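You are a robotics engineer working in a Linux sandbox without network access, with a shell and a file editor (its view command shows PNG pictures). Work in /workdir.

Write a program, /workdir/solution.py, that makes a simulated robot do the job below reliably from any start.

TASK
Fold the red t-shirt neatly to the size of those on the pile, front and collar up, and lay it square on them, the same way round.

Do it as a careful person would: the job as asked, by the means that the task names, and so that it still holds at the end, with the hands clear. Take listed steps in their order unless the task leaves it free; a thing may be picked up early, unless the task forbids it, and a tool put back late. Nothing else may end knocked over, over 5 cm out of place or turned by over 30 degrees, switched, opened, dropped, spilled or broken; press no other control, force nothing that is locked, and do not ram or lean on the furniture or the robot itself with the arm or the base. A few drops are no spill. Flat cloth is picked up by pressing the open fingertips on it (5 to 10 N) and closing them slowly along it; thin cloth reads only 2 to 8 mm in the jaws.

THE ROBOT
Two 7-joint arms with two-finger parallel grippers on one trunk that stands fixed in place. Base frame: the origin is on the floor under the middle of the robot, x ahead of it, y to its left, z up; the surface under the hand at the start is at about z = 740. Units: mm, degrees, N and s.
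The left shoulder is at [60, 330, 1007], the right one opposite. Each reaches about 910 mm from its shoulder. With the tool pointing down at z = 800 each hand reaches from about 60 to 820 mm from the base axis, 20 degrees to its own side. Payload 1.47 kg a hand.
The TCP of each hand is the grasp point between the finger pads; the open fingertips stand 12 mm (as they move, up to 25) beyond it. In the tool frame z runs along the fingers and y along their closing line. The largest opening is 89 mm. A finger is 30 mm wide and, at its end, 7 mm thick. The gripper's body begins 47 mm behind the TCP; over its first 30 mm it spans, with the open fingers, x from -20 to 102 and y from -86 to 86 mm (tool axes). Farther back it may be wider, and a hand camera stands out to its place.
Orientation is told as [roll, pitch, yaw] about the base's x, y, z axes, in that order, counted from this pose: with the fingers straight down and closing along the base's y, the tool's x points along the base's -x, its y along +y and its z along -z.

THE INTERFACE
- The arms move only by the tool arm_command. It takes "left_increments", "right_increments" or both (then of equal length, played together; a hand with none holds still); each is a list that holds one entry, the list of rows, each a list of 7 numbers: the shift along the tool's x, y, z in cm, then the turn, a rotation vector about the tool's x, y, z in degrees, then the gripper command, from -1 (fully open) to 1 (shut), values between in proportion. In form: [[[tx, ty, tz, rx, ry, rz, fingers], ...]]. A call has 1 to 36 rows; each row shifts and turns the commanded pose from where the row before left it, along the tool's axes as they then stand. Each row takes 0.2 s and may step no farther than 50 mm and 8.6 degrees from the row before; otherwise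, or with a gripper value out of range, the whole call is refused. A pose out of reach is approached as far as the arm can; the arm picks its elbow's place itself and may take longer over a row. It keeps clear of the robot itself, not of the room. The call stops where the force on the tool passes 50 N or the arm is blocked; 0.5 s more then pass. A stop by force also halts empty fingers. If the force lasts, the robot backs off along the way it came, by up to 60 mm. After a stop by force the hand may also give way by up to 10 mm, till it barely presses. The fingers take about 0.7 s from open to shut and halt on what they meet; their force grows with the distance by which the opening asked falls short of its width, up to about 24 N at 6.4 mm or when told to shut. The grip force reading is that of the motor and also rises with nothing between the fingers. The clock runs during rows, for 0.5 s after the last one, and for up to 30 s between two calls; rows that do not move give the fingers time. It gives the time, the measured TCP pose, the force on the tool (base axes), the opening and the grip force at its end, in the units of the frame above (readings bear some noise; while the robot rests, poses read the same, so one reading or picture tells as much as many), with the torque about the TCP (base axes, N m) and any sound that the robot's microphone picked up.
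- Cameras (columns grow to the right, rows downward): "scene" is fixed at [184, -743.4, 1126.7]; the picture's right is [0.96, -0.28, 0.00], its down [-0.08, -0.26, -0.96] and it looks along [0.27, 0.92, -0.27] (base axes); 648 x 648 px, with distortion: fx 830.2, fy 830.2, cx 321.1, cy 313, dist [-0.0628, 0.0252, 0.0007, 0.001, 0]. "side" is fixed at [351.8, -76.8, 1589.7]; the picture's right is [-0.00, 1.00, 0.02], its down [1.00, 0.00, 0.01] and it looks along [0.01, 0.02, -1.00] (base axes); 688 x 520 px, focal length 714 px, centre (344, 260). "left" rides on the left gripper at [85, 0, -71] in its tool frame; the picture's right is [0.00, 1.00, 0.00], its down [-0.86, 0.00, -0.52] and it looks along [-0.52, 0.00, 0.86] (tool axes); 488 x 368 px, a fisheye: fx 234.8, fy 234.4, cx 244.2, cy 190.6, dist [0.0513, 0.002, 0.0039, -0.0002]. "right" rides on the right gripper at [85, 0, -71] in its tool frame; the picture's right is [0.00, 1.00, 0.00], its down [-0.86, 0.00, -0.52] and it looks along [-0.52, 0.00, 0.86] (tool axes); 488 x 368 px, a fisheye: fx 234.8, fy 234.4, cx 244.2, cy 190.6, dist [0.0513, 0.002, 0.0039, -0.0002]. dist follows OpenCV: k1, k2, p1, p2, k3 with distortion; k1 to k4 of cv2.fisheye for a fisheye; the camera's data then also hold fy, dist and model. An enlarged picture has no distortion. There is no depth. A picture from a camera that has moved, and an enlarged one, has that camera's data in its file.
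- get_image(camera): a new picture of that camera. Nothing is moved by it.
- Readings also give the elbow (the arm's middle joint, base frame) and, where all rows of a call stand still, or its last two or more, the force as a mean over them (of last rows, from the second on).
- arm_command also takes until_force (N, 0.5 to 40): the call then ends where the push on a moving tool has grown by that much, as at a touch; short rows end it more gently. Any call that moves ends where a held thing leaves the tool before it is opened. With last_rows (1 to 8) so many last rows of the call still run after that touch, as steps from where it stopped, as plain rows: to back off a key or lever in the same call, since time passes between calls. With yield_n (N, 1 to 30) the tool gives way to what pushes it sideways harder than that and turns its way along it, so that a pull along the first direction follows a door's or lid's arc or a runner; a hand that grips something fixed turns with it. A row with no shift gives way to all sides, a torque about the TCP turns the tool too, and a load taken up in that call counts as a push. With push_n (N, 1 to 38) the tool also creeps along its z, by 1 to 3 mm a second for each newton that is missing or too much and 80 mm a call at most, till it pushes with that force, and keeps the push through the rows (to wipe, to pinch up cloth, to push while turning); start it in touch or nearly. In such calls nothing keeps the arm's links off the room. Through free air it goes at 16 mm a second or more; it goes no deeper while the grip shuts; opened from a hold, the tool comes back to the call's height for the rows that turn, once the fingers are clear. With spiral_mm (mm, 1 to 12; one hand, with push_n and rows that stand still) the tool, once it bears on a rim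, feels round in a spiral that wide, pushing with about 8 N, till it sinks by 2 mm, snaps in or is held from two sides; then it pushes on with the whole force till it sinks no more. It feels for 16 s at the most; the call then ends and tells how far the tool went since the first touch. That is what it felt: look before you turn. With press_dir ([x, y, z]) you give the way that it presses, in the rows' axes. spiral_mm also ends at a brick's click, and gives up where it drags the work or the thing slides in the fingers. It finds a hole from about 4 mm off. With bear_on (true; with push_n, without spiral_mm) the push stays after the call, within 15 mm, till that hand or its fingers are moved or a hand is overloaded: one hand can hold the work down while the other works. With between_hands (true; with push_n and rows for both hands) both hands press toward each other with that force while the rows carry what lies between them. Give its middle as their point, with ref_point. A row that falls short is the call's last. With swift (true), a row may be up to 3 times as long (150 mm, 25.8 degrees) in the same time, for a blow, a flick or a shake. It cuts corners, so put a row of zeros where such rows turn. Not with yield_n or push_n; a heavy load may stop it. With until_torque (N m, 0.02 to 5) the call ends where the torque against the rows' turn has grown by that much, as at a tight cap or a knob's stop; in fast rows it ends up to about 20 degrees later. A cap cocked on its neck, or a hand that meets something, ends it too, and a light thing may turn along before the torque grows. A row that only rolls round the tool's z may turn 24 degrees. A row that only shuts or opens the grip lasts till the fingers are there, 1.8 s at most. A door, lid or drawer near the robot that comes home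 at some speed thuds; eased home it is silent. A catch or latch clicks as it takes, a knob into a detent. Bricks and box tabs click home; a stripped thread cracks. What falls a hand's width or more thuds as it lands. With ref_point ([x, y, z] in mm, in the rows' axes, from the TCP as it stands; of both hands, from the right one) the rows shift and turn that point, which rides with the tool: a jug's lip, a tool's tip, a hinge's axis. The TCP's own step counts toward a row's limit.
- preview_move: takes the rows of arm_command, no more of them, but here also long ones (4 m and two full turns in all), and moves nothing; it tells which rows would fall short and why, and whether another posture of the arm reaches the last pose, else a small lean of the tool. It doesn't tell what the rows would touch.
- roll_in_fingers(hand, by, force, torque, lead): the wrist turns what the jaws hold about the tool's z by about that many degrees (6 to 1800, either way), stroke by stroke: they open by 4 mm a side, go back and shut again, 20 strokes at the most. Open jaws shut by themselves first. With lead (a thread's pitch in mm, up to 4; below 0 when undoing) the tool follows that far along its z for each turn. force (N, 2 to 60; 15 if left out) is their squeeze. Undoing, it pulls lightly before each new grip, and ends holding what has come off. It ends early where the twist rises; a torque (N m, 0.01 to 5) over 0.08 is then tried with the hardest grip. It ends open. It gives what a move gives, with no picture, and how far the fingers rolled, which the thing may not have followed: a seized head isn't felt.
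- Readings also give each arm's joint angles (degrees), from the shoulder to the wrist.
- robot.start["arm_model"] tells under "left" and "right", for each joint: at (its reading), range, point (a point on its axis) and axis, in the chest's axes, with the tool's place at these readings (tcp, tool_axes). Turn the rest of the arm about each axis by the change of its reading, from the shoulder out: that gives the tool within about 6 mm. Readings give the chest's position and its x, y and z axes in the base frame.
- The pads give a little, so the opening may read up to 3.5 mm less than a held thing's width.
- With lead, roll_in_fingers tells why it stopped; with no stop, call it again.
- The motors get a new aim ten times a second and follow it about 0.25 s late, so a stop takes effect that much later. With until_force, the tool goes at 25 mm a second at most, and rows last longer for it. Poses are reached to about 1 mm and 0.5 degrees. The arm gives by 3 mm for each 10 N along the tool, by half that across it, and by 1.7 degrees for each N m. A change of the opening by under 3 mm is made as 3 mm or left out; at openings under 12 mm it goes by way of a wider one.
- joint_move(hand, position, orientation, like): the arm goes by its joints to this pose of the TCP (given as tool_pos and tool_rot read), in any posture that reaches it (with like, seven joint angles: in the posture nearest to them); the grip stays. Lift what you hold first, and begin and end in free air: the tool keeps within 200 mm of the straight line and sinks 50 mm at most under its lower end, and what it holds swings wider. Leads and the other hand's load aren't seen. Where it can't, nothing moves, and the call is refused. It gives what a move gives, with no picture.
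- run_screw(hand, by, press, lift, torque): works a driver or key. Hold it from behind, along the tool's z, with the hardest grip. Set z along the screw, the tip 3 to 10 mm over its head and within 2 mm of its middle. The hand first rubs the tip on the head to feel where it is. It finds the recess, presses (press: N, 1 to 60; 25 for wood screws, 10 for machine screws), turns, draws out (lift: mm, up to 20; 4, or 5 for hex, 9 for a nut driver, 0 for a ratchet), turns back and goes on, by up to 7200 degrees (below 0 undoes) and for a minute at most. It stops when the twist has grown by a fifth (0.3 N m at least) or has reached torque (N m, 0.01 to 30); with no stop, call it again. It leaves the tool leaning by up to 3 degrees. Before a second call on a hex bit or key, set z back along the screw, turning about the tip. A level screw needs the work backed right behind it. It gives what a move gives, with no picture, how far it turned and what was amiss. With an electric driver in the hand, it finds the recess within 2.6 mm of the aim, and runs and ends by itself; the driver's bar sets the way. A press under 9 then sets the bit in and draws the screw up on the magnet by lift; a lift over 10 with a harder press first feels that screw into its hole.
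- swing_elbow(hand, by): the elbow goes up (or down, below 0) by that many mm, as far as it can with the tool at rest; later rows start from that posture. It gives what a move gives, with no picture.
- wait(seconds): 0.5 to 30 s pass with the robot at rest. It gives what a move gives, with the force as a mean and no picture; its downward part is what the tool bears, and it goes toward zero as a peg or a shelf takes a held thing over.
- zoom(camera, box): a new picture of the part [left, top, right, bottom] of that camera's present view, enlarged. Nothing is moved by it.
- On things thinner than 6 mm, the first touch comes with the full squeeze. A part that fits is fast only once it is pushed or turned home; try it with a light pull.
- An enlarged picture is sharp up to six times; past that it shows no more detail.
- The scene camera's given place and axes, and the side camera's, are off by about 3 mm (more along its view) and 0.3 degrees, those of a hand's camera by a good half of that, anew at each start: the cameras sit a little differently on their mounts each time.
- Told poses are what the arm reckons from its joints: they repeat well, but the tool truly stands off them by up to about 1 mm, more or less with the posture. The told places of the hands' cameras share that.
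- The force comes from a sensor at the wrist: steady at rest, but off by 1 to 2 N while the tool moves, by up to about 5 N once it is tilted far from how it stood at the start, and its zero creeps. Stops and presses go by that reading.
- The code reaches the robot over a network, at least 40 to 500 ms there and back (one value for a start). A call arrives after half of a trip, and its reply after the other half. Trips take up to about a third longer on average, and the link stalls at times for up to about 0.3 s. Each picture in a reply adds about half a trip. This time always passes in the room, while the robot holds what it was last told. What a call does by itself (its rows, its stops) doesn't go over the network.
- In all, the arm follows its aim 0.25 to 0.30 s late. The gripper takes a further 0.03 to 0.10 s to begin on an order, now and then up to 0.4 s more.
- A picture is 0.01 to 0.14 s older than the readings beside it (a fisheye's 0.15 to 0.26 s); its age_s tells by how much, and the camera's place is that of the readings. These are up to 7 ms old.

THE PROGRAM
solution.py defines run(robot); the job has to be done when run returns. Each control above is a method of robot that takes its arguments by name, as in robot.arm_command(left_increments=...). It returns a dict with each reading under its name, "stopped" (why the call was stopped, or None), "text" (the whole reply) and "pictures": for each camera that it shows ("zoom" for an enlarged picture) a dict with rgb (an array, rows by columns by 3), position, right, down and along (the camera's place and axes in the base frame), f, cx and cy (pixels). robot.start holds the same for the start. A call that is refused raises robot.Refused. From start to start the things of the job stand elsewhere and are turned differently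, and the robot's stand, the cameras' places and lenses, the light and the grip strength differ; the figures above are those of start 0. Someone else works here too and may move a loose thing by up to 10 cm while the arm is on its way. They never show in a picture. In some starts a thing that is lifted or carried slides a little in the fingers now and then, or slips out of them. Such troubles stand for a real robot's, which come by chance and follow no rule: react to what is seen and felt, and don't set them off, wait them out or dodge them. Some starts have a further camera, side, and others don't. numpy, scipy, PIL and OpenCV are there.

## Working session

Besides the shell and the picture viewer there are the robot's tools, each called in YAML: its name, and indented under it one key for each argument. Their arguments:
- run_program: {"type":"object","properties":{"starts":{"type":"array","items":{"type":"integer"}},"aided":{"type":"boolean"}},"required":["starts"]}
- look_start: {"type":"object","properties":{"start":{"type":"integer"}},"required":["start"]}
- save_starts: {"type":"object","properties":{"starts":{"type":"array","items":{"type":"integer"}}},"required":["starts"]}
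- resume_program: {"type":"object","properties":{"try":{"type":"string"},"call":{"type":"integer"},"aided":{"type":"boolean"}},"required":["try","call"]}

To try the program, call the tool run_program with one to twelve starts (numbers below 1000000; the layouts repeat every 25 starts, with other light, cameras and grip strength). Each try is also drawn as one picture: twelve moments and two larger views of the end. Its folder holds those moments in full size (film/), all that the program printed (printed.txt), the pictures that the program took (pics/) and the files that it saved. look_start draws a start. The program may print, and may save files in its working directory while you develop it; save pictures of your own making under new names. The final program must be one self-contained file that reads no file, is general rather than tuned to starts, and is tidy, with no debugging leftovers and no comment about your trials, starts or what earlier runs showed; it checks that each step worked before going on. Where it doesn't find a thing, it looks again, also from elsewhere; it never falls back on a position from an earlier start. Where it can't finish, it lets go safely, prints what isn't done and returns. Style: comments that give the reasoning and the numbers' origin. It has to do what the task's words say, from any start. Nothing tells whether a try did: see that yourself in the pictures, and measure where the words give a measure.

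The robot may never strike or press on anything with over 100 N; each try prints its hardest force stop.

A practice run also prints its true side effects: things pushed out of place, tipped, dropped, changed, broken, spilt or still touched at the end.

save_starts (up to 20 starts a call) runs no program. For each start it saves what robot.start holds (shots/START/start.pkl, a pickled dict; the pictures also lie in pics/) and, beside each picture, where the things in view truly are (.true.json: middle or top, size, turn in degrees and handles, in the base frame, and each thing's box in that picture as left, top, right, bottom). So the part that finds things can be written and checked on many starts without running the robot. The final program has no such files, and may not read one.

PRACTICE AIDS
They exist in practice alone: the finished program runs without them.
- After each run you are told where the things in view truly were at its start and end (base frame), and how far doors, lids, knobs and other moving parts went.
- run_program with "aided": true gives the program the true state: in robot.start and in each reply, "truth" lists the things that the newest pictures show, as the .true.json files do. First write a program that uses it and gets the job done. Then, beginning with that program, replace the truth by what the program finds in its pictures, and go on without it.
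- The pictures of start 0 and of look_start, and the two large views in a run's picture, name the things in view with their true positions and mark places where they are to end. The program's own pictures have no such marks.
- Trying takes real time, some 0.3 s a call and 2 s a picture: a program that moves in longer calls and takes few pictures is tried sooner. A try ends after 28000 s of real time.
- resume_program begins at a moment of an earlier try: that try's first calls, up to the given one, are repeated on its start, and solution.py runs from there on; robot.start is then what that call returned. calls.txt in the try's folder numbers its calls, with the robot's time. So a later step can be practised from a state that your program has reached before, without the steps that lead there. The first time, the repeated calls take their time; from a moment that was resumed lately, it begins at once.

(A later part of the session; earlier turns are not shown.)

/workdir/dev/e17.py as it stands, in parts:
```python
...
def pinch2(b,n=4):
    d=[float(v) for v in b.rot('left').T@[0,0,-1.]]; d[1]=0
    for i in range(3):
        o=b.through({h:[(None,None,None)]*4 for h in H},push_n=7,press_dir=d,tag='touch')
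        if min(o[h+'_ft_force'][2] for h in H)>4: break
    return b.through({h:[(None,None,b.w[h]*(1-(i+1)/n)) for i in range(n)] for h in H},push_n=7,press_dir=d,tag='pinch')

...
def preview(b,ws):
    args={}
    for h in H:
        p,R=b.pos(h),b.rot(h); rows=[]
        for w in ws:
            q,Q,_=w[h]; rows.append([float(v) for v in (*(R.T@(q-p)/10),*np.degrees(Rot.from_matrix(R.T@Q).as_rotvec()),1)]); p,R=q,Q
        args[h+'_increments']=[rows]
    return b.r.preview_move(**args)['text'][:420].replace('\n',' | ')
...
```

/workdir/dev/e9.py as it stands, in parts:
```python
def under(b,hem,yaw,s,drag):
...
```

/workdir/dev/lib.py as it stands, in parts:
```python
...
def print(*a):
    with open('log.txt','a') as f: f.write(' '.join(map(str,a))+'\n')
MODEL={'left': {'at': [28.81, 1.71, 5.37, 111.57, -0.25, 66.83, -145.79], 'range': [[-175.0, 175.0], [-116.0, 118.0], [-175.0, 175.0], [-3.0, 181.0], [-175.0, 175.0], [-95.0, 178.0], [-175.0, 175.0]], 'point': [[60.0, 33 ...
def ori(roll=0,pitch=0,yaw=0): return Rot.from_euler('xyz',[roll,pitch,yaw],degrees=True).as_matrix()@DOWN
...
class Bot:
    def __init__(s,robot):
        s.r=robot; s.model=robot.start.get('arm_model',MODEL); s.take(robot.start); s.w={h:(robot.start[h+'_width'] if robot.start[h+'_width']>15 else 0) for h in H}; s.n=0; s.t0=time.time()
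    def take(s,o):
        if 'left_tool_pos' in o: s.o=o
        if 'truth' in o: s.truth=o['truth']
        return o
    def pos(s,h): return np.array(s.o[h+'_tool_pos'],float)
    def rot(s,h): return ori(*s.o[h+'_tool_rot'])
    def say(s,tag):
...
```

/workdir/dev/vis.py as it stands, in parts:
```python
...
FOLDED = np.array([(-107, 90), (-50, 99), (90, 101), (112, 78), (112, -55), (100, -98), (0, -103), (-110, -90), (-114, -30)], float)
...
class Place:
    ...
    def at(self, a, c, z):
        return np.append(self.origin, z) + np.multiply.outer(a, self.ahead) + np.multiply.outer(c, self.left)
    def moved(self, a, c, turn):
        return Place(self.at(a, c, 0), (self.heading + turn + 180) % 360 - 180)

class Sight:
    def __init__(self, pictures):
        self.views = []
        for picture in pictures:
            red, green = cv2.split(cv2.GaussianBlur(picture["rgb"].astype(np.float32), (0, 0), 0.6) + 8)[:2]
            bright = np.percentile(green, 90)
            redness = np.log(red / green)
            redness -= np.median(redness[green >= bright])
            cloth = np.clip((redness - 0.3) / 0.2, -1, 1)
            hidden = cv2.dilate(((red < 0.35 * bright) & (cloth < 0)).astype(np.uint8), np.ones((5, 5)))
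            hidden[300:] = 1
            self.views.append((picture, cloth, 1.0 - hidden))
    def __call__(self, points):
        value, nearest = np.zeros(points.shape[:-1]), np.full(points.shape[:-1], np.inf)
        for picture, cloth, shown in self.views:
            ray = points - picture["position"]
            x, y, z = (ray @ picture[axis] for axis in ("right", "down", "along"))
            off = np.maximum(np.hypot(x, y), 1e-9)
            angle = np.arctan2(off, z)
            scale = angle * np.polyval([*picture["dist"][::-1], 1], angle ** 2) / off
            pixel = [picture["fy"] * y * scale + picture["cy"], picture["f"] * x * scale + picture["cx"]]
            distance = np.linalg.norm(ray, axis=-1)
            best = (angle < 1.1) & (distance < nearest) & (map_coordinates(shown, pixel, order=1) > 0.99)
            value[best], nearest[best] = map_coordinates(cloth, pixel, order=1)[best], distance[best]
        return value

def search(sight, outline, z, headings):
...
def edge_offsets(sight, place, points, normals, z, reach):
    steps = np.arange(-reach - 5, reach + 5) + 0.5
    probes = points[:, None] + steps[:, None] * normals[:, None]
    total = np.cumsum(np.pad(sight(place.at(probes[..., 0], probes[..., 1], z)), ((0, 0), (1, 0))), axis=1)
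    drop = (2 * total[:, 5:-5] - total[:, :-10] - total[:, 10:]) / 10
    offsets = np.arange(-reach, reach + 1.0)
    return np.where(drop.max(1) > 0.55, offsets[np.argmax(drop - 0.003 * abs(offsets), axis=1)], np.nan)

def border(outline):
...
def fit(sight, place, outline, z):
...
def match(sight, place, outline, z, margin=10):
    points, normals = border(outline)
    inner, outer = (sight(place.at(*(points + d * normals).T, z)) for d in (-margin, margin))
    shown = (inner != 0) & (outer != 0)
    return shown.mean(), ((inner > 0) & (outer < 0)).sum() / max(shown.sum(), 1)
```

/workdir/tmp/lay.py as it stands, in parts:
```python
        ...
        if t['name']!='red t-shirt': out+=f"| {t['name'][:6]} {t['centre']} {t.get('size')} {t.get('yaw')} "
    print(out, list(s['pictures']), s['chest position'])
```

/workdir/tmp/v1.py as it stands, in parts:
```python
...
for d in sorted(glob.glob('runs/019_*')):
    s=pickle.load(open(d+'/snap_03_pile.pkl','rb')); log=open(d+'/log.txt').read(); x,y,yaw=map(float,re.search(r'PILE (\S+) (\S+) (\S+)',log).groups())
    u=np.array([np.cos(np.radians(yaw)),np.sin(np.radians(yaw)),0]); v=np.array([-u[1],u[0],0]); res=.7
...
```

```bash
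cd /workdir && cat > tmp/vp.py <<'EOF'
import sys,glob,re,pickle,time; sys.path.insert(0,'dev')
from vis import *
def things(s): t=s['truth']; return t['things'] if isinstance(t,dict) else t
def own(pl,p): d=np.array(p[:2])-pl.origin; return np.array([d@pl.ahead[:2],d@pl.left[:2]]).round(1)
def printmid(S,p,z):
    a,c=np.meshgrid(np.arange(-90,91,2.),np.arange(-90,91,2.),indexing='ij'); pale=S(p.at(a,c,z))<0
    return a[pale].mean(),c[pale].mean(),pale.sum()*4
for d in sorted(glob.glob('runs/019_*')):
    Ss=[]
    for f in sorted(glob.glob(d+'/snap*')):
        s=pickle.load(open(f,'rb')); S=Sight([s['pics']['right']]); Ss.append(S); t=max([t for t in things(s) if t['name']!='red t-shirt'],key=lambda t:t['centre'][2])
        p=search(S,FOLDED,775,range(-180,180,5)); a,c,n=printmid(S,p,778); q=90*round(np.degrees(np.arctan2(-c,-a))/90); p=fit(S,p.moved(0,0,q),FOLDED,775)
        T=Place(t['centre'],t['yaw']+90)
        print(f[5:],q,np.round(match(S,p,FOLDED,775),2),own(T,p.origin),round(p.heading-T.heading,1),np.round(printmid(S,T,781),1))
    a,c=np.meshgrid(np.arange(-90,20,2.),np.arange(-50,51,2.),indexing='ij'); zs=np.arange(745,850,1.)
    print('   height',[zs[np.argmin([np.mean((Ss[k](T.at(a,c,z))-Ss[2](T.at(a,c,z)))**2) for z in zs])] for k in (0,1)])
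EOF
python tmp/vp.py
```

```text
019_start26/snap_01_survey.pkl -90 [0.94 0.67] [ 6.2 13.6] 3.2 [ -52.6   11.8 1796. ]
019_start26/snap_02_far.pkl 180 [0.97 0.92] [2.2 3.6] 0.5 [ -52.8    8.  1936. ]
019_start26/snap_03_pile.pkl 180 [1.   0.94] [ 2.6 -0.3] -0.6 [ -52.5    6.7 1924. ]
   height [np.float64(773.0), np.float64(776.0)]
019_start39/snap_01_survey.pkl 0 [1.   0.78] [-2.5  6.7] -0.4 [ -51.2    9.2 1728. ]
019_start39/snap_02_far.pkl 0 [0.89 0.94] [-3.4 -1.3] -1.6 [ -51.7    7.3 1840. ]
019_start39/snap_03_pile.pkl 0 [1.   0.94] [-1.7  0.6] -0.9 [ -52.2    7.8 1704. ]
   height [np.float64(777.0), np.float64(779.0)]
019_start42/snap_01_survey.pkl 0 [0.98 0.86] [3.  6.4] 0.4 [ -53.1    8.1 1776. ]
019_start42/snap_02_far.pkl 0 [0.77 0.92] [-0.1  2. ] -1.0 [ -53.1    6.9 1884. ]
019_start42/snap_03_pile.pkl 0 [1.   0.94] [1.4 0.9] -1.1 [ -51.3    8.  1892. ]
   height [np.float64(774.0), np.float64(792.0)]Traceback (most recent call last):
  File "/workdir/tmp/vp.py", line 11, in <module>
    s=pickle.load(open(f,'rb')); S=Sight([s['pics']['right']]); Ss.append(S); t=max([t for t in things(s) if t['name']!='red t-shirt'],key=lambda t:t['centre'][2])
                                                                                ~~~^^^^^^^^^^^^^^^^^^^^^^^^^^^^^^^^^^^^^^^^^^^^^^^^^^^^^^^^^^^^^^^^^^^^^^^^^^^^^^^^
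ValueError: max() iterable argument is empty
```

```bash
cd /workdir && cat > tmp/vp2.py <<'EOF'
import sys,glob,re,pickle,time; sys.path.insert(0,'dev')
from vis import *
np.set_printoptions(suppress=True,linewidth=200)
rows=[]
O=np.array([(-105, 91), (-50, 98), (90, 101), (113, 80), (113, -50), (101, -97), (0, -103), (-109, -90), (-114, -30)], float)
P,N=border(O); fits=[]
for d in sorted(glob.glob('runs/019_*')):
    x,y,yaw=map(float,re.search(r'PILE (\S+) (\S+) (\S+)',open(d+'/log.txt').read()).groups()); T=Place((x,y),yaw)
    S=Sight([pickle.load(open(d+'/snap_03_pile.pkl','rb'))['pics']['right']])
    rows.append(edge_offsets(S,T,P,N,775,15))
    for name,Q in (('poly',O),('rect',np.array([(-111,98),(111,101),(111,-101),(-111,-98)],float))):
        p=fit(S,T,Q,775); dd=p.origin-T.origin; fits.append([dd@T.ahead[:2],dd@T.left[:2],p.heading-T.heading,*match(S,p,Q,775)])
m=np.nanmedian(rows,0); print((P+m[:,None]*N).round().astype(int).tolist())
f=np.array(fits); print(f[::2].mean(0),f[::2].std(0)); print(f[1::2].mean(0),f[1::2].std(0))
EOF
python tmp/vp2.py 2>&1 | grep -v Warn
```

```text
  m=np.nanmedian(rows,0); print((P+m[:,None]*N).round().astype(int).tolist())
  m=np.nanmedian(rows,0); print((P+m[:,None]*N).round().astype(int).tolist())
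[[-101, 90], [-93, 92], [-86, 95], [-78, 97], [-70, 97], [-62, 98], [-54, 99], [-46, 100], [-38, 99], [-31, 99], [-23, 100], [-15, 101], [-7, 101], [1, 102], [8, 102], [16, 101], [24, 101], [32, 101], [39, 101], [47, 102], [55, 103], [63, 103], [71, 103], [78, 103], [86, 100], [91, 97], [96, 91], [104, 88], [112, 85], [116, 76], [116, 69], [116, 61], [116, 53], [116, 46], [116, 38], [116, 30], [114, 23], [112, 15], [112, 7], [111, 0], [111, -8], [110, -16], [110, -23], [110, -31], [113, -39], [116, -46], [111, -53], [108, -60], [108, -67], [107, -73], [106, -80], [104, -87], [101, -93], [97, -95], [89, -97], [82, -103], [74, -103], [66, -103], [58, -103], [51, -103], [43, -103], [35, -104], [27, -104], [20, -104], [12, -104], [4, -104], [-4, -104], [-12, -103], [-20, -103], [-28, -102], [-35, -102], [-43, -100], [-51, -99], [-59, -98], [-66, -97], [-74, -94], [-82, -93], [-90, -92], [-97, -93], [-105, -91], [-110, -86], [-111, -79], [-112, -71], [-113, -64], [-114, -56], [-114, -49], [-115, -41], [-116, -34], [-116, -26], [-115, -19], [-9223372036854775808, -9223372036854775808], [-9223372036854775808, -9223372036854775808], [-9223372036854775808, -9223372036854775808], [-9223372036854775808, -9223372036854775808], [-9223372036854775808, -9223372036854775808], [-113, 27], [-111, 34], [-111, 42], [-110, 50], [-109, 57], [-108, 65], [-107, 72], [-106, 80], [-104, 87]]
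[-0.71462284 -0.34383913 -0.43262423  1.          0.94230769] [1.67604654 1.60663131 0.25293162 0.         0.        ]
[ 0.73910291 -0.56521348 -1.98106754  1.          0.88200935] [1.64554618 1.55049988 0.30702501 0.         0.01230801]
```

```bash
cd /workdir && cat > dev/main.py <<'EOF'
"""Fold the red t-shirt and lay it square on the pile of folded ones.

The shirt stays front up throughout. Each side is pinched along its fold line, lifted so that
side and sleeve hang, and set down on them. The strip that this leaves is taken by its
shoulders, its hem is set down at the pile's collar end, and it is laid back and forward again:
that folds it in half right on the pile, so no finished packet has to be carried.

Lengths are in mm and angles in degrees. On a garment, a runs from hem to collar, c to the left.
"""
from collections import namedtuple

import cv2
import numpy as np
from scipy.ndimage import map_coordinates
from scipy.optimize import least_squares
from scipy.spatial.transform import Rotation

HANDS = ("left", "right")
SIDE = {"left": 1, "right": -1}
TABLE = 740
UP = np.array([0, 0, 1.0])
DOWN = np.diag([-1.0, 1, -1])  # the tool's axes at roll = pitch = yaw = 0

# The garments' outlines as (a, c), measured in pictures from above.
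OPEN_SIDE = [(0, 182), (290, 182), (281, 220), (384, 276), (441, 183), (452, 161)]
TUCKED_SIDE = [(0, 93), (475, 109)]
COLLAR = [(483, 76), (497, 58), (484, 33), (480, 0), (484, -33), (497, -58), (483, -76)]
FOLDED = np.array([(-104, 90), (-54, 99), (84, 103), (116, 80), (110, -20), (103, -95),
                   (84, -103), (0, -104), (-109, -89), (-116, -30)], float)

# Where a side is pinched: 4 mm outside the edge it is to get, as the fold's bend takes that up.
# The hem end is made narrower, since it spreads again when it is set down on the pile.
SHOULDER_PINCH = (453, 113)
HEM_PINCH = (22, 98)

# The strip is held this far from its hem, where each side has body, flap and sleeve on top of
# each other. The jaws open so far that they take in the edge and the other sleeve's tip.
HANG = 404
STRIP_OPENING = 44
STRIP_HALF = 84
TWO_PLIES, SIX_PLIES = 2.0, 5.3  # least readings of the jaws; a ply reads 1 to 2 mm

# The fingertips' way over the pile: a, height over it, half their distance, roll, pitch.
# While the hem half goes down they come back by as much as they sink, which keeps it taut; the
# hem then settles at about a = 90. They end 80 mm, their distance from the neck, short of the
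# pile's collar end. None stands for the narrow span at which the strip is carried.
LANDING = 124
LAY_WAY = [(79, 362, None, 50, 42), (-11, 278, None, 50, 22), (-100, 190, 82, 36, 10),
           (-90, 160, 82, 30, 12), (-52, 116, 82, 26, 20), (-10, 90, 82, 20, 36),
           (32, 56, 82, 20, 36), (40, 22, 82, 20, 36)]

Pose = namedtuple("Pose", "position axes opening")


class Trouble(Exception):
    """A step didn't work."""


class Slip(Trouble):
    """The cloth has left a hand."""


class Place:
    """Where a garment lies: an origin on the table and its heading from hem to collar."""

    def __init__(self, origin, heading):
        self.origin, self.heading = np.asarray(origin, float)[:2], heading
        cos, sin = np.cos(np.radians(heading)), np.sin(np.radians(heading))
        self.ahead, self.left = np.array([cos, sin, 0]), np.array([-sin, cos, 0])

    def at(self, a, c, z):
        return (np.append(self.origin, z) + np.multiply.outer(a, self.ahead)
                + np.multiply.outer(c, self.left))

    def moved(self, a, c, turn=0):
        return Place(self.at(a, c, 0), (self.heading + turn + 180) % 360 - 180)


# ---------------------------------------------------------------------------------- seeing

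class Sight:
    """What pictures of the hand cameras say about points in the room."""

    def __init__(self, pictures):
        self.views = []
        for picture in pictures:
            smooth = cv2.GaussianBlur(picture["rgb"].astype(np.float32), (0, 0), 0.6) + 8
            red, green = smooth[..., 0], smooth[..., 1]
            # The brightest tenth is table. Taking its tint off removes the camera's colour
            # cast; the cloth then reads about 0.7, and its blurred edge lies at 0.3.
            bright = np.percentile(green, 90)
            redness = np.log(red / green)
            redness -= np.median(redness[green >= bright])
            cloth = np.clip((redness - 0.3) / 0.2, -1, 1)
            # The black fingers and the gripper's body in the last rows hide what is behind.
            dark = (red < 0.35 * bright) & (cloth < 0)
            hidden = cv2.dilate(dark.astype(np.uint8), np.ones((5, 5)))
            hidden[300:] = 1
            self.views.append((picture, cloth, 1.0 - hidden))

    def __call__(self, points):
        """1 for red cloth, -1 for anything else, 0 if unseen; the nearest camera counts."""
        value, nearest = np.zeros(points.shape[:-1]), np.full(points.shape[:-1], np.inf)
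        for picture, cloth, shown in self.views:
            ray = points - picture["position"]
            x, y, z = (ray @ picture[axis] for axis in ("right", "down", "along"))
            off = np.maximum(np.hypot(x, y), 1e-9)
            angle = np.arctan2(off, z)
            scale = angle * np.polyval([*picture["dist"][::-1], 1], angle ** 2) / off  # fisheye
            pixel = [picture["fy"] * y * scale + picture["cy"],
                     picture["f"] * x * scale + picture["cx"]]
            distance = np.linalg.norm(ray, axis=-1)
            best = (angle < 1.1) & (distance < nearest)
            best &= map_coordinates(shown, pixel, order=1) > 0.99
            value[best] = map_coordinates(cloth, pixel, order=1)[best]
            nearest[best] = distance[best]
        return value


def shirt_outline(tucked):
    """The shirt's outline with these sides (1 left, -1 right) tucked under."""
    left, right = (np.array(TUCKED_SIDE if side in tucked else OPEN_SIDE, float) * (1, side)
                   for side in (1, -1))
    return np.vstack([left, COLLAR, right[::-1]])


def border(outline):
    """Points about 8 mm apart along an outline, and the outward normals there."""
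    points, normals = [], []
    for p, q in zip(outline, np.roll(outline, -1, axis=0)):
        length = np.linalg.norm(q - p)
        count = int(length // 8) + 1
        points += [p + (q - p) * (k + 0.5) / count for k in range(count)]
        normals += [(q - p)[::-1] * (-1, 1) / length] * count
    return np.array(points), np.array(normals)


def search(sight, outline, z, headings):
    """The rough place at which the outline holds most cloth and has least in a band round it."""
    cell, band = 6, 5
    xs, ys = np.arange(-200, 1300, cell), np.arange(-1100, 1000, cell)
    seen = sight(Place((0, 0), 0).at(*np.meshgrid(xs, ys, indexing="ij"), z)).astype(np.float32)
    best_score, best = -np.inf, None
    for heading in headings:
        corners = Place((0, 0), heading).at(*outline.T, z)[:, :2] / cell
        low = np.floor(corners.min(0)) - band
        inside = np.zeros((corners.max(0) - low + band + 1).astype(int), np.float32)
        cv2.fillPoly(inside, [np.rint(corners - low).astype(np.int32)[:, ::-1]], 1)
        pattern = 2 * inside - cv2.dilate(inside, np.ones((2 * band + 1, 2 * band + 1)))
        _, score, _, (j, i) = cv2.minMaxLoc(cv2.matchTemplate(seen, pattern, cv2.TM_CCORR))
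        if score > best_score:
            best_score, best = score, Place(np.array([xs[i], ys[j]]) - low * cell, heading)
    return best


def edge_offsets(sight, place, points, normals, z, reach):
    """How far out along each normal the cloth ends; nan where no edge shows within reach."""
    steps = np.arange(-reach - 5, reach + 5) + 0.5
    probes = points[:, None] + steps[:, None] * normals[:, None]
    values = sight(place.at(probes[..., 0], probes[..., 1], z))
    total = np.cumsum(np.pad(values, ((0, 0), (1, 0))), axis=1)
    # 5 mm before a point against 5 mm behind it: 1 at a clean edge, 0.5 at the view's end.
    drop = (2 * total[:, 5:-5] - total[:, :-10] - total[:, 10:]) / 10
    offsets = np.arange(-reach, reach + 1.0)
    nearest = np.argmax(drop - 0.003 * abs(offsets), axis=1)
    return np.where(drop.max(1) > 0.55, offsets[nearest], np.nan)


def fit(sight, place, outline, z):
    """Draws the outline from a rough place onto the cloth's edges; stray edges weigh little."""
    points, normals = border(outline)
    lever = np.radians(points[:, 0] * normals[:, 1] - points[:, 1] * normals[:, 0])
    for reach in (25, 15, 10, 10):
        offsets = edge_offsets(sight, place, points, normals, z, reach)
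        found = ~np.isnan(offsets)
        if found.sum() < 10:
            break
        weight = 1 / np.hypot(1, 4 * offsets[found] / reach)
        effect = np.c_[normals, lever][found] * weight[:, None]
        place = place.moved(*np.linalg.lstsq(effect, offsets[found] * weight, rcond=1e-3)[0])
    return place


def match(sight, place, outline, z, margin):
    """The share of the outline in view, and the share of that which has an edge within margin."""
    points, normals = border(outline)
    inner, outer = (sight(place.at(*(points + d * normals).T, z)) for d in (-margin, margin))
    shown = (inner != 0) & (outer != 0)
    return shown.mean(), ((inner > 0) & (outer < 0)).sum() / max(shown.sum(), 1)


def print_middle(sight, place, z):
    """(a, c) of the pale print on a folded shirt, or None if it shows none."""
    a, c = np.meshgrid(np.arange(-100, 91, 2.0), np.arange(-80, 81, 2.0), indexing="ij")
    pale = sight(place.at(a, c, z)) < 0
    # The print covers some 500 of these 2 mm cells.
    return np.array([a[pale].mean(), c[pale].mean()]) if pale.sum() > 150 else None


# ---------------------------------------------------------------------------------- moving

def hand_pose(tip, heading, opening, roll=0, pitch=0, tilt=0):
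    """The pose with the fingertips at tip, the jaws closing across the heading and the camera
    on the side that it points to. Roll leans the fingers to the right; pitch (of the rolled
    hand) and tilt (about the closing line) lean them forward."""
    turn = Rotation.from_euler("ZYX", [heading + 180, pitch, roll], degrees=True)
    axes = (turn * Rotation.from_euler("Y", tilt, degrees=True)).as_matrix() @ DOWN
    # The tips stand 24 mm beyond the TCP; a tilted finger, 30 mm wide, touches with its corner.
    return Pose(tip - axes @ [-15 if tilt else 0, 0, 24], axes, opening)


def camera_pose(camera, heading, pitch=0):
    """The pose that puts the hand's camera, at [85, 0, -71] in the tool, at this point."""
    axes = hand_pose(np.zeros(3), heading, None, pitch=pitch).axes
    return Pose(camera - axes @ [85, 0, -71], axes, None)


def shifted(poses, shift):
    return {hand: pose._replace(position=pose.position + shift) for hand, pose in poses.items()}


def strain(hand, tip, fingers, spare):
    """By how many mm the arm is out of its good range with the fingers in these directions.

    From the arm model: the wrist is 271 mm behind the fingertips and 76 mm off their line, and
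    can be 205 to 639 mm from the shoulder. It also has to stay off both arms' columns."""
    wrist = tip - 271 * fingers
    own, other = (wrist - [60, 330 * side, 1007] for side in (SIDE[hand], -SIDE[hand]))
    along = (own * fingers).sum(-1)
    stretch = np.hypot(along, np.linalg.norm(own - along[..., None] * fingers, axis=-1) - 76)
    faults = (stretch - 639 + spare / 4, 205 + spare / 2 - stretch,
              200 + spare / 2 - np.linalg.norm(own[..., :2], axis=-1),
              240 + spare - np.linalg.norm(other[..., :2], axis=-1))
    return np.maximum(faults, 0).sum(0)


def strip_pair(place, a, z, half, roll, pitch, opening=0, spare=0):
    """Both hands at c = +-half, leaning inward and forward as near to roll and pitch as the
    arms allow. Returns their poses and whether they are in reach."""
    # Upright grippers need 148 mm between them; rolled by 40 degrees, their tips can meet.
    rolls, pitches = np.meshgrid(np.arange(40 if half < 60 else 0, 77.0, 2),
                                 np.arange(-10, 69.0, 2), indexing="ij")
    r, p = np.radians(rolls), np.radians(pitches)
    cost, faults = {}, {}
    for hand in HANDS:
        fingers = (np.multiply.outer(np.cos(r) * np.sin(p), place.ahead)
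                   - np.multiply.outer(SIDE[hand] * np.sin(r), place.left)
                   - np.multiply.outer(np.cos(r) * np.cos(p), UP))
        faults[hand] = strain(hand, place.at(a, SIDE[hand] * half, z), fingers, spare)
        cost[hand] = (rolls - roll) ** 2 + 1000 * faults[hand]
    # Both hands get the same pitch, or the cloth between them would twist.
    j = np.argmin(sum(cost[hand].min(0) for hand in HANDS) + 2 * (pitches[0] - pitch) ** 2)
    poses, in_reach = {}, True
    for hand in HANDS:
        i = np.argmin(cost[hand][:, j])
        in_reach &= faults[hand][i, j] == 0
        tip = place.at(a, SIDE[hand] * (half - 4 * np.sin(r[i, j])), z)  # the pad's thickness
        poses[hand] = hand_pose(tip, place.heading, opening, SIDE[hand] * rolls[i, j],
                                pitches[i, j])
    return poses, in_reach


class Arms:
    """Moves both hands through poses given in the base frame, and checks that they arrive."""

    def __init__(self, robot):
        self.robot, self.reading = robot, robot.start
        self.model = robot.start["arm_model"]
        self.opening = self.widths()

    def widths(self):
        return {hand: self.reading[hand + "_width"] for hand in HANDS}

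    def poses(self, opening=None):
        """Where the hands are now; with another opening, if one is given."""
        poses = {}
        for hand in HANDS:
            turn = Rotation.from_euler("xyz", self.reading[hand + "_tool_rot"], degrees=True)
            poses[hand] = Pose(np.array(self.reading[hand + "_tool_pos"]),
                               turn.as_matrix() @ DOWN,
                               self.opening[hand] if opening is None else opening)
        return poses

    def look(self, hands=HANDS):
        return [self.robot.get_image(camera=hand)["pictures"][hand] for hand in hands]

    def increments(self, rows):
        """Rows of poses as arm_command takes them: each relative to the one before."""
        lists = {}
        for hand, last in self.poses().items():
            steps = []
            for row in rows:
                pose = row[hand]
                shift = last.axes.T @ (pose.position - last.position) / 10
                turn = Rotation.from_matrix(last.axes.T @ pose.axes).as_rotvec(degrees=True)
                steps.append([*shift.tolist(), *turn.tolist(),
                              float(np.clip(1 - 2 * pose.opening / 89, -1, 1))])
                last = pose
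            lists[hand + "_increments"] = [steps]
        return lists

    def reaches(self, waypoints):
        reply = self.robot.preview_move(**self.increments(waypoints))
        return "fall short" not in reply["text"]

    def play(self, rows, **options):
        for first in range(0, len(rows), 36):
            part = rows[first:first + 36]
            self.reading = self.robot.arm_command(**self.increments(part), **options)
            held = [hand for hand in HANDS if self.opening[hand] == 0 == part[-1][hand].opening]
            self.opening = {hand: part[-1][hand].opening for hand in HANDS}
            if any(self.widths()[hand] < TWO_PLIES for hand in held):
                raise Slip("the cloth slipped out of a hand")
            if self.reading["stopped"]:
                raise Trouble(f"a move was stopped: {self.reading['stopped']}")
            for hand, pose in self.poses().items():
                miss = np.linalg.norm(pose.position - part[-1][hand].position)
                if miss > 20 and "push_n" not in options:
                    raise Trouble(f"the {hand} hand fell short by {miss:.0f} mm")

    def follow(self, waypoints, step=25, rest=1, least=1, **options):
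        """Along straight lines through the waypoints, in rows of at most step mm and 7 degrees
        (at least so many rows each), and then so many rows at rest."""
        rows, last = [], self.poses()
        for goal in waypoints:
            turn = {h: Rotation.from_matrix(goal[h].axes @ last[h].axes.T).as_rotvec()
                    for h in HANDS}
            shift = {h: goal[h].position - last[h].position for h in HANDS}
            count = max(least, *(np.linalg.norm(shift[h]) / step for h in HANDS),
                        *(np.degrees(np.linalg.norm(turn[h])) / 7 for h in HANDS))
            for share in np.linspace(0, 1, int(np.ceil(count)) + 1)[1:]:
                rows.append({h: Pose(last[h].position + share * shift[h],
                                     Rotation.from_rotvec(share * turn[h]).as_matrix() @ last[h].axes,
                                     (1 - share) * last[h].opening + share * goal[h].opening)
                             for h in HANDS})
            last = goal
        self.play(rows + [last] * rest, **options)

    def pinch(self):
        """Presses the open tips on the cloth with 7 N and closes them along it, in 0.8 s.
        Returns the thinner of the two holds."""
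        for _ in range(3):
            self.follow([self.poses()], least=4, rest=0, push_n=7)
            if min(self.reading[hand + "_ft_force"][2] for hand in HANDS) > 4:
                break
        else:
            raise Trouble("the fingertips didn't come down on the cloth")
        self.follow([self.poses(0)], least=4, rest=0, push_n=7)
        return min(self.widths().values())

    def posture(self, hand, pose):
        """Joint angles for the pose with the elbow up and the wrist unturned: from there the
        folding moves stay clear of the joints' limits."""
        model = self.model[hand]
        joints = list(zip(np.array(model["axis"]), np.array(model["point"]), model["at"]))

        def errors(angles):
            position, axes = np.array(model["tcp"]), np.array(model["tool_axes"]).T
            for (axis, point, at), angle in list(zip(joints, angles))[::-1]:
                turn = Rotation.from_rotvec(axis * (angle - at), degrees=True).as_matrix()
                position, axes = point + turn @ (position - point), turn @ axes
            return np.r_[position + self.reading["chest position"] - pose.position,
                         300 * Rotation.from_matrix(axes @ pose.axes.T).as_rotvec()]

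        # First guess: the arm in the upright plane through the goal, straighter when it is far.
        x, y = pose.position[:2] - model["point"][0][:2]
        far = np.hypot(x, y)
        guess = np.array([np.degrees(np.arctan2(y, x)) * model["axis"][0][2], 0.17 * (far - 350),
                          0, np.clip(231 - 0.23 * far, 30, 170), 0, 40, 0])
        guess[6] = min(range(-170, 171, 10),
                       key=lambda last: np.linalg.norm(errors([*guess[:6], last])[3:]))
        low, high = np.array(model["range"]).T
        pull = 0.002 * np.array([10, 1, 10, 1, 3, 1, 1])
        return least_squares(lambda angles: np.r_[errors(angles), pull * (angles - guess)],
                             np.clip(guess, low + 4, high - 4), bounds=(low + 3, high - 3)).x

    def try_flight(self, hand, pose):
        orientation = Rotation.from_matrix(pose.axes @ DOWN).as_euler("xyz", degrees=True)
        try:
            self.reading = self.robot.joint_move(
                hand=hand, position=pose.position.tolist(), orientation=orientation.tolist(),
                like=self.posture(hand, pose).tolist())
        except self.robot.Refused:
            return False
        if self.reading["stopped"]:
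            raise Trouble(f"a move was stopped: {self.reading['stopped']}")
        return True

    def park(self, hand):
        """Takes the hand high up in front of its own shoulder, out of the other one's way."""
        side = SIDE[hand]
        return self.try_flight(hand, hand_pose(np.array([430, 330 * side, 1000]), -90 * side, None))

    def fly(self, poses):
        """Takes empty hands through free air to these poses. A flight that is refused has the
        other hand in its way, so it is tried again after that one has moved."""
        for make_room in (False, False, True):
            if make_room:
                for hand in HANDS:
                    self.park(hand)
            waiting = [hand for hand, pose in self.poses().items() if hand in poses
                       and (np.linalg.norm(pose.position - poses[hand].position) > 3
                            or not np.allclose(pose.axes, poses[hand].axes, atol=0.03))]
            if all([self.try_flight(hand, poses[hand]) for hand in waiting]):
                return
        raise Trouble("a place is out of the arms' reach")


# ----------------------------------------------------------------------------- the job's steps

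def find_shirt(arms, states, last=None):
    """Looks for the shirt in one of these states (which sides are tucked), from above its last
    place and then from either side of that. Returns its place and its state, or None for the
    state if it is there but matches none of them well."""
    middle = last.at(240, 0, 0)[1] if last else 0
    headings = last.heading + np.arange(-40, 41, 4) if last else np.arange(-180, 180, 5)
    best = (0.5, None)  # with one side in disorder, about 0.6 of the outline still matches
    for y in np.clip(middle + np.array([0, 180, -180]), -200, 200):
        # 430 mm up and back to back, the two cameras cover a metre of the table's width.
        arms.fly({hand: camera_pose(np.array([470, y + 92 * SIDE[hand], TABLE + 430]),
                                    -90 * SIDE[hand]) for hand in HANDS})
        sight = Sight(arms.look())
        for state in states:
            outline, z = shirt_outline(state), TABLE + 2 + 2 * len(state)
            place = fit(sight, search(sight, outline, z, headings), outline, z)
            shown, share = match(sight, place, outline, z, margin=20)
            if shown > 0.75 and share > 0.9:
                return place, state
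            best = max(best, (shown * share, place), key=lambda pair: pair[0])
    if best[1] is None:
        raise Trouble("no spread-out red shirt is to be seen")
    return best[1], None


def tuck_side(arms, shirt, tucked, side):
    """Folds one side with its sleeve under the body. Leaves the shirt as it is if it turns out
    to lie elsewhere or a pinch catches nothing; the look that follows tells."""
    far, near = HANDS[::side]  # the arm of that side reaches the shoulder, the other the hem

    def pair(inward, height, opening):
        # High up, the far hand leans toward the middle to keep its wrist in reach. Both hands
        # draw 1 mm apart while they hold, to keep the fold line straight.
        roll, pull = 30 * side * np.clip((height - 20) / 150, 0, 1), 0 if opening else 1
        (a0, c0), (a1, c1), z = SHOULDER_PINCH, HEM_PINCH, TABLE + height
        return {far: hand_pose(shirt.at(a0 + pull, side * (c0 - inward), z), shirt.heading,
                               opening, roll=roll, tilt=22),
                near: hand_pose(shirt.at(a1 - pull, side * (c1 - inward), z), shirt.heading,
                                opening)}

    arms.fly(pair(0, 110, 40))
    if match(Sight(arms.look()), shirt, shirt_outline(tucked), TABLE + 2, margin=12)[1] < 0.6:
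        return
    arms.follow([pair(0, 11, 40)], step=40, rest=2)
    if arms.pinch() < TWO_PLIES:
        arms.follow([arms.poses(40)], least=4)
        arms.follow([pair(0, 110, 40)], step=40)
        return

    # The pinch gathers 18 mm of the body, so the fold ends that far in. Going on outward draws
    # the body flat, and with the first side also draws the shirt to the middle between the arms.
    end = 18 - (8 if tucked else max(-side * shirt.at(240, 0, 0)[1], 25))
    # At 175 mm the side and sleeve hang free. From 185 mm inward the hands then come down as
    # fast as they go out, so that the sleeve's tip stays where it lands.
    top = max(end + 185, 53)
    lift = [pair(0.08 * top, 30, 0), pair(0.45 * top, 100, 0), pair(top, 175, 0)]
    lay = [pair(top - 25, 143, 0), pair(top - 150, 28, 0), pair(top - 175, 9, 0), pair(end, 6, 0)]
    try:
        arms.follow(lift)
        arms.follow(lay)
    except Slip:
        arms.opening = {hand: 0.1 for hand in HANDS}
        arms.follow([pair(end, 6, 0.1)])
    arms.follow([arms.poses(25)], least=2)
    arms.follow([pair(end - 4, 50, 25), pair(end - 4, 110, 25)], step=40, rest=0)


def make_strip(arms):
    """Tucks both sides under and returns the place of the strip."""
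    shirt, tucked = find_shirt(arms, [()])[0], ()
    first = -1 if shirt.at(240, 0, 0)[1] > 0 else 1  # the side nearer to the robot's middle
    for side in (first, -first):
        for _ in range(4):
            tuck_side(arms, shirt, tucked, side)
            shirt, state = find_shirt(arms, [tucked + (side,), tucked], shirt)
            if state == tucked + (side,):
                break
        else:
            raise Trouble("a side of the shirt isn't folded under")
        tucked = state
    return shirt


def find_pile(arms):
    """Returns the pile's place and the height of its top."""
    for hand, y in (("right", -250), ("right", -450), ("left", 250), ("left", 450)):
        arms.fly({hand: camera_pose(np.array([450, y, TABLE + 430]), -90 * SIDE[hand])})
        sight, z = Sight(arms.look([hand])), TABLE + 35
        pile = search(sight, FOLDED, z, np.arange(-180, 180, 5))
        shown, share = match(sight, pile, FOLDED, z, margin=18)
        mark = print_middle(sight, pile, z)
        if shown < 0.5 or share < 0.8 or mark is None:
            continue
        # The outline is nearly square; the print, at the fold's end, tells the way round.
        pile = pile.moved(0, 0, 90 * round(np.degrees(np.arctan2(-mark[1], -mark[0])) / 90))
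        pictures = []
        for c in (60, -60):
            arms.fly({hand: camera_pose(pile.at(-15, c, TABLE + 420), pile.heading, pitch=20)})
            pictures += arms.look([hand])
        # The top is at the height where both pictures put the print at the same spot.
        a, c = np.meshgrid(np.arange(-100, 30, 2.0), np.arange(-60, 61, 2.0))
        one, other = Sight(pictures[:1]), Sight(pictures[1:])
        z = min(range(TABLE + 10, TABLE + 150),
                key=lambda z: np.mean((one(pile.at(a, c, z)) - other(pile.at(a, c, z))) ** 2))
        sight = Sight(pictures)
        pile = fit(sight, pile, FOLDED, z - 2)
        shown, share = match(sight, pile, FOLDED, z - 2, margin=10)
        if shown > 0.8 and share > 0.8:
            return pile, z + 4  # the collar stands that much over the print
    raise Trouble("no pile of folded shirts is to be seen")


def take_strip(arms, strip):
    """Pinches the strip's two edges below the shoulders. Returns the place that was gripped."""
    outline, z = shirt_outline((1, -1)), TABLE + 6
    for attempt in range(4):
        def pair(height, half):
            return strip_pair(strip, HANG, TABLE + height, half, 0, 0, STRIP_OPENING)[0]

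        arms.fly(pair(110, STRIP_HALF + 15))
        sight = Sight(arms.look())
        points = np.array([(a, 107 * side) for side in (1, -1) for a in (-15, 0, 15)]
                          + [(481 - HANG, c) for c in (-15, 0, 15)]) + (HANG, 0.0)
        normals = np.repeat([(0, 1), (0, -1), (1, 0)], 3, axis=0)
        left, right, neck = np.median(
            edge_offsets(sight, strip, points, normals, z, reach=25).reshape(3, 3), axis=1)
        if np.isnan([left, right, neck]).any() or match(sight, strip, outline, z, 20)[1] < 0.8:
            strip = find_shirt(arms, [(1, -1)], strip)[0]
            continue
        strip = strip.moved(neck, (left - right) / 2)
        half = STRIP_HALF + (left + right) / 2 - 3 * attempt
        arms.follow([pair(50, half), pair(17, half)], step=40, rest=2)
        # A thin hold has missed the sleeve, which would then bunch up under the shoulder.
        if arms.pinch() > (SIX_PLIES if attempt < 2 else TWO_PLIES):
            return strip
        arms.follow([arms.poses(STRIP_OPENING)], least=4)
        arms.follow([pair(110, half)], step=40)
    raise Trouble("the strip's shoulders couldn't be gripped")


def plan_lay(pile, top, spare):
    """How far forward the hanging strip can be brought over the pile, the pair of poses there,
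    and the way on from there."""
    # The left hand works far across the body. Where it is short of reach, a wider span and a
    # few mm to the left bring it nearer to its shoulder.
    for half, aside in ((32, 0), (42, 3), (50, 6)):
        for front in range(LANDING, -60, -5):
            landing, in_reach = strip_pair(pile.moved(0, aside), front, top + HANG + 15, half,
                                           50, 50, spare=spare)
            if in_reach:
                break
        if front >= LANDING - 10:
            break
    way = [strip_pair(pile, a, top + height, span or half, roll, pitch, spare=spare)[0]
           for a, height, span, roll, pitch in LAY_WAY if span or a < front - 15]
    return front, landing, way


def lay_on_pile(arms, strip, pile, top):
    """Lifts the gripped strip, carries it over and folds it in half on the pile."""
    # With the hands close together the cloth between them hangs slack, so it can't be pulled
    # out of the jaws, and they can lean inward and forward for reach.
    hang = Place((540, strip.at(HANG, 0, 0)[1]), strip.heading)
    arms.follow([strip_pair(strip, HANG - 5, TABLE + 45, 82, 14, 10)[0],
                 strip_pair(strip, HANG - 50, TABLE + 160, 82, 36, 36)[0],
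                 strip_pair(hang, 0, top + HANG + 35, 32, 50, 50)[0]])
    for spare in (0, 20, 45, -20):
        front, landing, way = plan_lay(pile, top, spare)
        # The hem has to land beyond a = 90. Where the hands can't get that far, a short run-up
        # swings it forward: it then lands half the run-up ahead of them.
        run_up = 0 if front >= 95 else np.clip(2 * (90 - front), 50, 140)
        waiting = shifted(landing, -run_up * pile.ahead)
        above = shifted(landing, 20 * UP - max(run_up, 40) * pile.ahead)
        if arms.reaches([above, waiting, landing, *way]):
            break
    else:
        raise Trouble("the pile is out of reach")
    arms.follow([above])
    arms.follow([waiting], step=10, rest=10)  # two swings' time, for the strip to hang still
    if run_up:
        arms.play([shifted(landing, -share * run_up * pile.ahead) for share in (2 / 3, 1 / 3, 0)]
                  + [shifted(landing, -drop * UP) for drop in (10, 58, 106)])
    else:
        way = [shifted(landing, -25 * UP)] + way
    arms.follow(way[:-5])
    arms.follow(way[-5:])

    # Opening while the tips still touch spreads the gathered cloth again. The fingers then
    # leave along their own line, so as not to lift the shoulders.
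    arms.follow([arms.poses(STRIP_OPENING)], least=4)
    back = {hand: pose._replace(position=pose.position - 55 * pose.axes[:, 2])
            for hand, pose in arms.poses().items()}
    clear = strip_pair(pile, 10, top + 150, 122, 30, 20, STRIP_OPENING, spare)[0]
    arms.follow([back, clear], step=40, rest=0)


def inspect(arms, pile, top):
    """Looks at the pile from above and returns what is amiss."""
    arms.park("left")
    arms.fly({"right": camera_pose(pile.at(-15, 0, TABLE + 420), pile.heading, pitch=20)})
    sight, faults = Sight(arms.look(["right"])), []
    points, normals = border(FOLDED)
    beyond = sight(pile.at(*(points + 28 * normals).T, top + 20)) > 0
    if beyond.sum() > 2:
        faults.append("the shirt stands out over the pile's edge by more than 25 mm")
    # The print's middle is 165 mm from the neck, and that belongs at the pile's end, a = 118.
    mark = print_middle(sight, pile, top + 30)
    if mark is None or np.abs(mark - (118 - 165, 0)).max() > 25:
        faults.append("the shirt's front isn't in the middle of the pile")
    return faults


def let_go(arms):
    """After a mishap: lowers what the hands hold before they open, and takes them clear."""
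    for step in ("lower", "open", "rise"):
        height = min(pose.position[2] for pose in arms.poses().values()) - TABLE
        holding = max(arms.opening.values()) < 1
        arms.opening = {hand: max(opening, 0.1) for hand, opening in arms.opening.items()}
        try:
            if step == "lower" and holding and height > 130:
                arms.follow([shifted(arms.poses(), (130 - height) * UP)])
            elif step == "open":
                arms.follow([arms.poses(STRIP_OPENING)], least=4)
            elif step == "rise" and height < 250:
                arms.follow([shifted(arms.poses(), 120 * UP)])
        except (Trouble, arms.robot.Refused):
            continue


def run(robot):
    arms = Arms(robot)
    undone = "the shirt is neither folded nor on the pile"
    try:
        strip = make_strip(arms)
        undone = "the shirt's sides are folded, but it isn't on the pile"
        pile, top = find_pile(arms)
        strip = take_strip(arms, strip)
        lay_on_pile(arms, strip, pile, top)
        undone = "the shirt is on the pile, but unchecked"
        faults = inspect(arms, pile, top)
    except (Trouble, robot.Refused) as trouble:
        let_go(arms)
        print(f"Not done: {undone} ({trouble}).")
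        return
    if faults:
        print(f"Not done neatly: {'; '.join(faults)}.")
    else:
        print("The shirt lies folded on the pile.")
EOF
python - <<'EOF'
import pickle
s=pickle.load(open('/workdir/shots/0/start.pkl','rb')); print([k for k in s]); print(s['chest position'] if 'chest position' in s else None)
s=pickle.load(open('/workdir/runs/019_start26/snap_01_survey.pkl','rb')); print(list(s['o']))
EOF
grep -h "SHORT\|stop=[^N]" runs/*/log.txt | cut -c1-200 | sort | uniq -c | sort -rn | head -20
```

```text
['stopped', 'text', 'time_s', 'left_tool_pos', 'left_tool_rot', 'left_ft_force', 'left_wrist_torque', 'left_width', 'left_grip_force', 'left_joint angles', 'left_elbow', 'right_tool_pos', 'right_tool_rot', 'right_ft_force', 'right_wrist_torque', 'right_width', 'right_grip_force', 'right_joint angles', 'right_elbow', 'chest position', 'chest axes', 'pictures', 'arm_model']
[0.0, -0.1, 1007.0]
['stopped', 'text', 'time_s', 'left_tool_pos', 'left_tool_rot', 'left_ft_force', 'left_wrist_torque', 'left_width', 'left_grip_force', 'left_joint angles', 'left_elbow', 'right_tool_pos', 'right_tool_rot', 'right_ft_force', 'right_wrist_torque', 'right_width', 'right_grip_force', 'right_joint angles', 'right_elbow', 'chest position', 'chest axes', 'truth']
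      1 [pinch] t=17.4 real=189 stop=stopped in row 8 (left hand): the force on the tool passed its limit at 50 N (the readings are from after the stop); the commanded pose is now the measured one
      1 [lift] t=82.0 real=608 stop=stopped in row 9 (left hand): the held thing left the tool; the commanded pose is now the measured one
      1    SHORT right 9.1 time_s: 64.9 left_tool_pos: [662.0, 80.7, 777.8] left_tool_rot: [0.3, -0.6, -178.5] left_ft_force: [0.3, 8.7, -1.1] left_mean force: [0.82, 9.0, -1.33] left_wrist_torque: [-0.34, 0.
      1    SHORT right 8.0
      1    SHORT right 13.7 time_s: 72.4 left_tool_pos: [621.7, 61.9, 778.7] left_tool_rot: [0.7, -0.1, 175.1] left_ft_force: [2.3, 15.6, -0.4] left_mean force: [2.64, 15.55, -0.6] left_wrist_torque: [-0.73, 
      1    SHORT left 8.7 time_s: 64.9 left_tool_pos: [662.0, 80.7, 777.8] left_tool_rot: [0.3, -0.6, -178.5] left_ft_force: [0.3, 8.7, -1.1] left_mean force: [0.82, 9.0, -1.33] left_wrist_torque: [-0.34, 0.0
      1    SHORT left 6.4
      1    SHORT left 6.1
      1    SHORT left 39.4
      1    SHORT left 383.1
      1    SHORT left 36.9
      1    SHORT left 280.2
      1    SHORT left 222.3
      1    SHORT left 18.8 ['left hand out of reach, approached as far as the arm can: row 15 (row 15: the arm is stretched; short by 17.0 mm and 0.0 degrees)']
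      1    SHORT left 14.8 time_s: 72.4 left_tool_pos: [621.7, 61.9, 778.7] left_tool_rot: [0.7, -0.1, 175.1] left_ft_force: [2.3, 15.6, -0.4] left_mean force: [2.64, 15.55, -0.6] left_wrist_torque: [-0.73, 0
      1    SHORT left 101.6 time_s: 99.2 left_tool_pos: [306.6, -353.2, 895.4] left_tool_rot: [34.5, 23.8, -170.1] left_ft_force: [2.6, -1.1, 1.5] left_wrist_torque: [-0.2, 0.29, -0.26] left_width: 6.1 left_g
```

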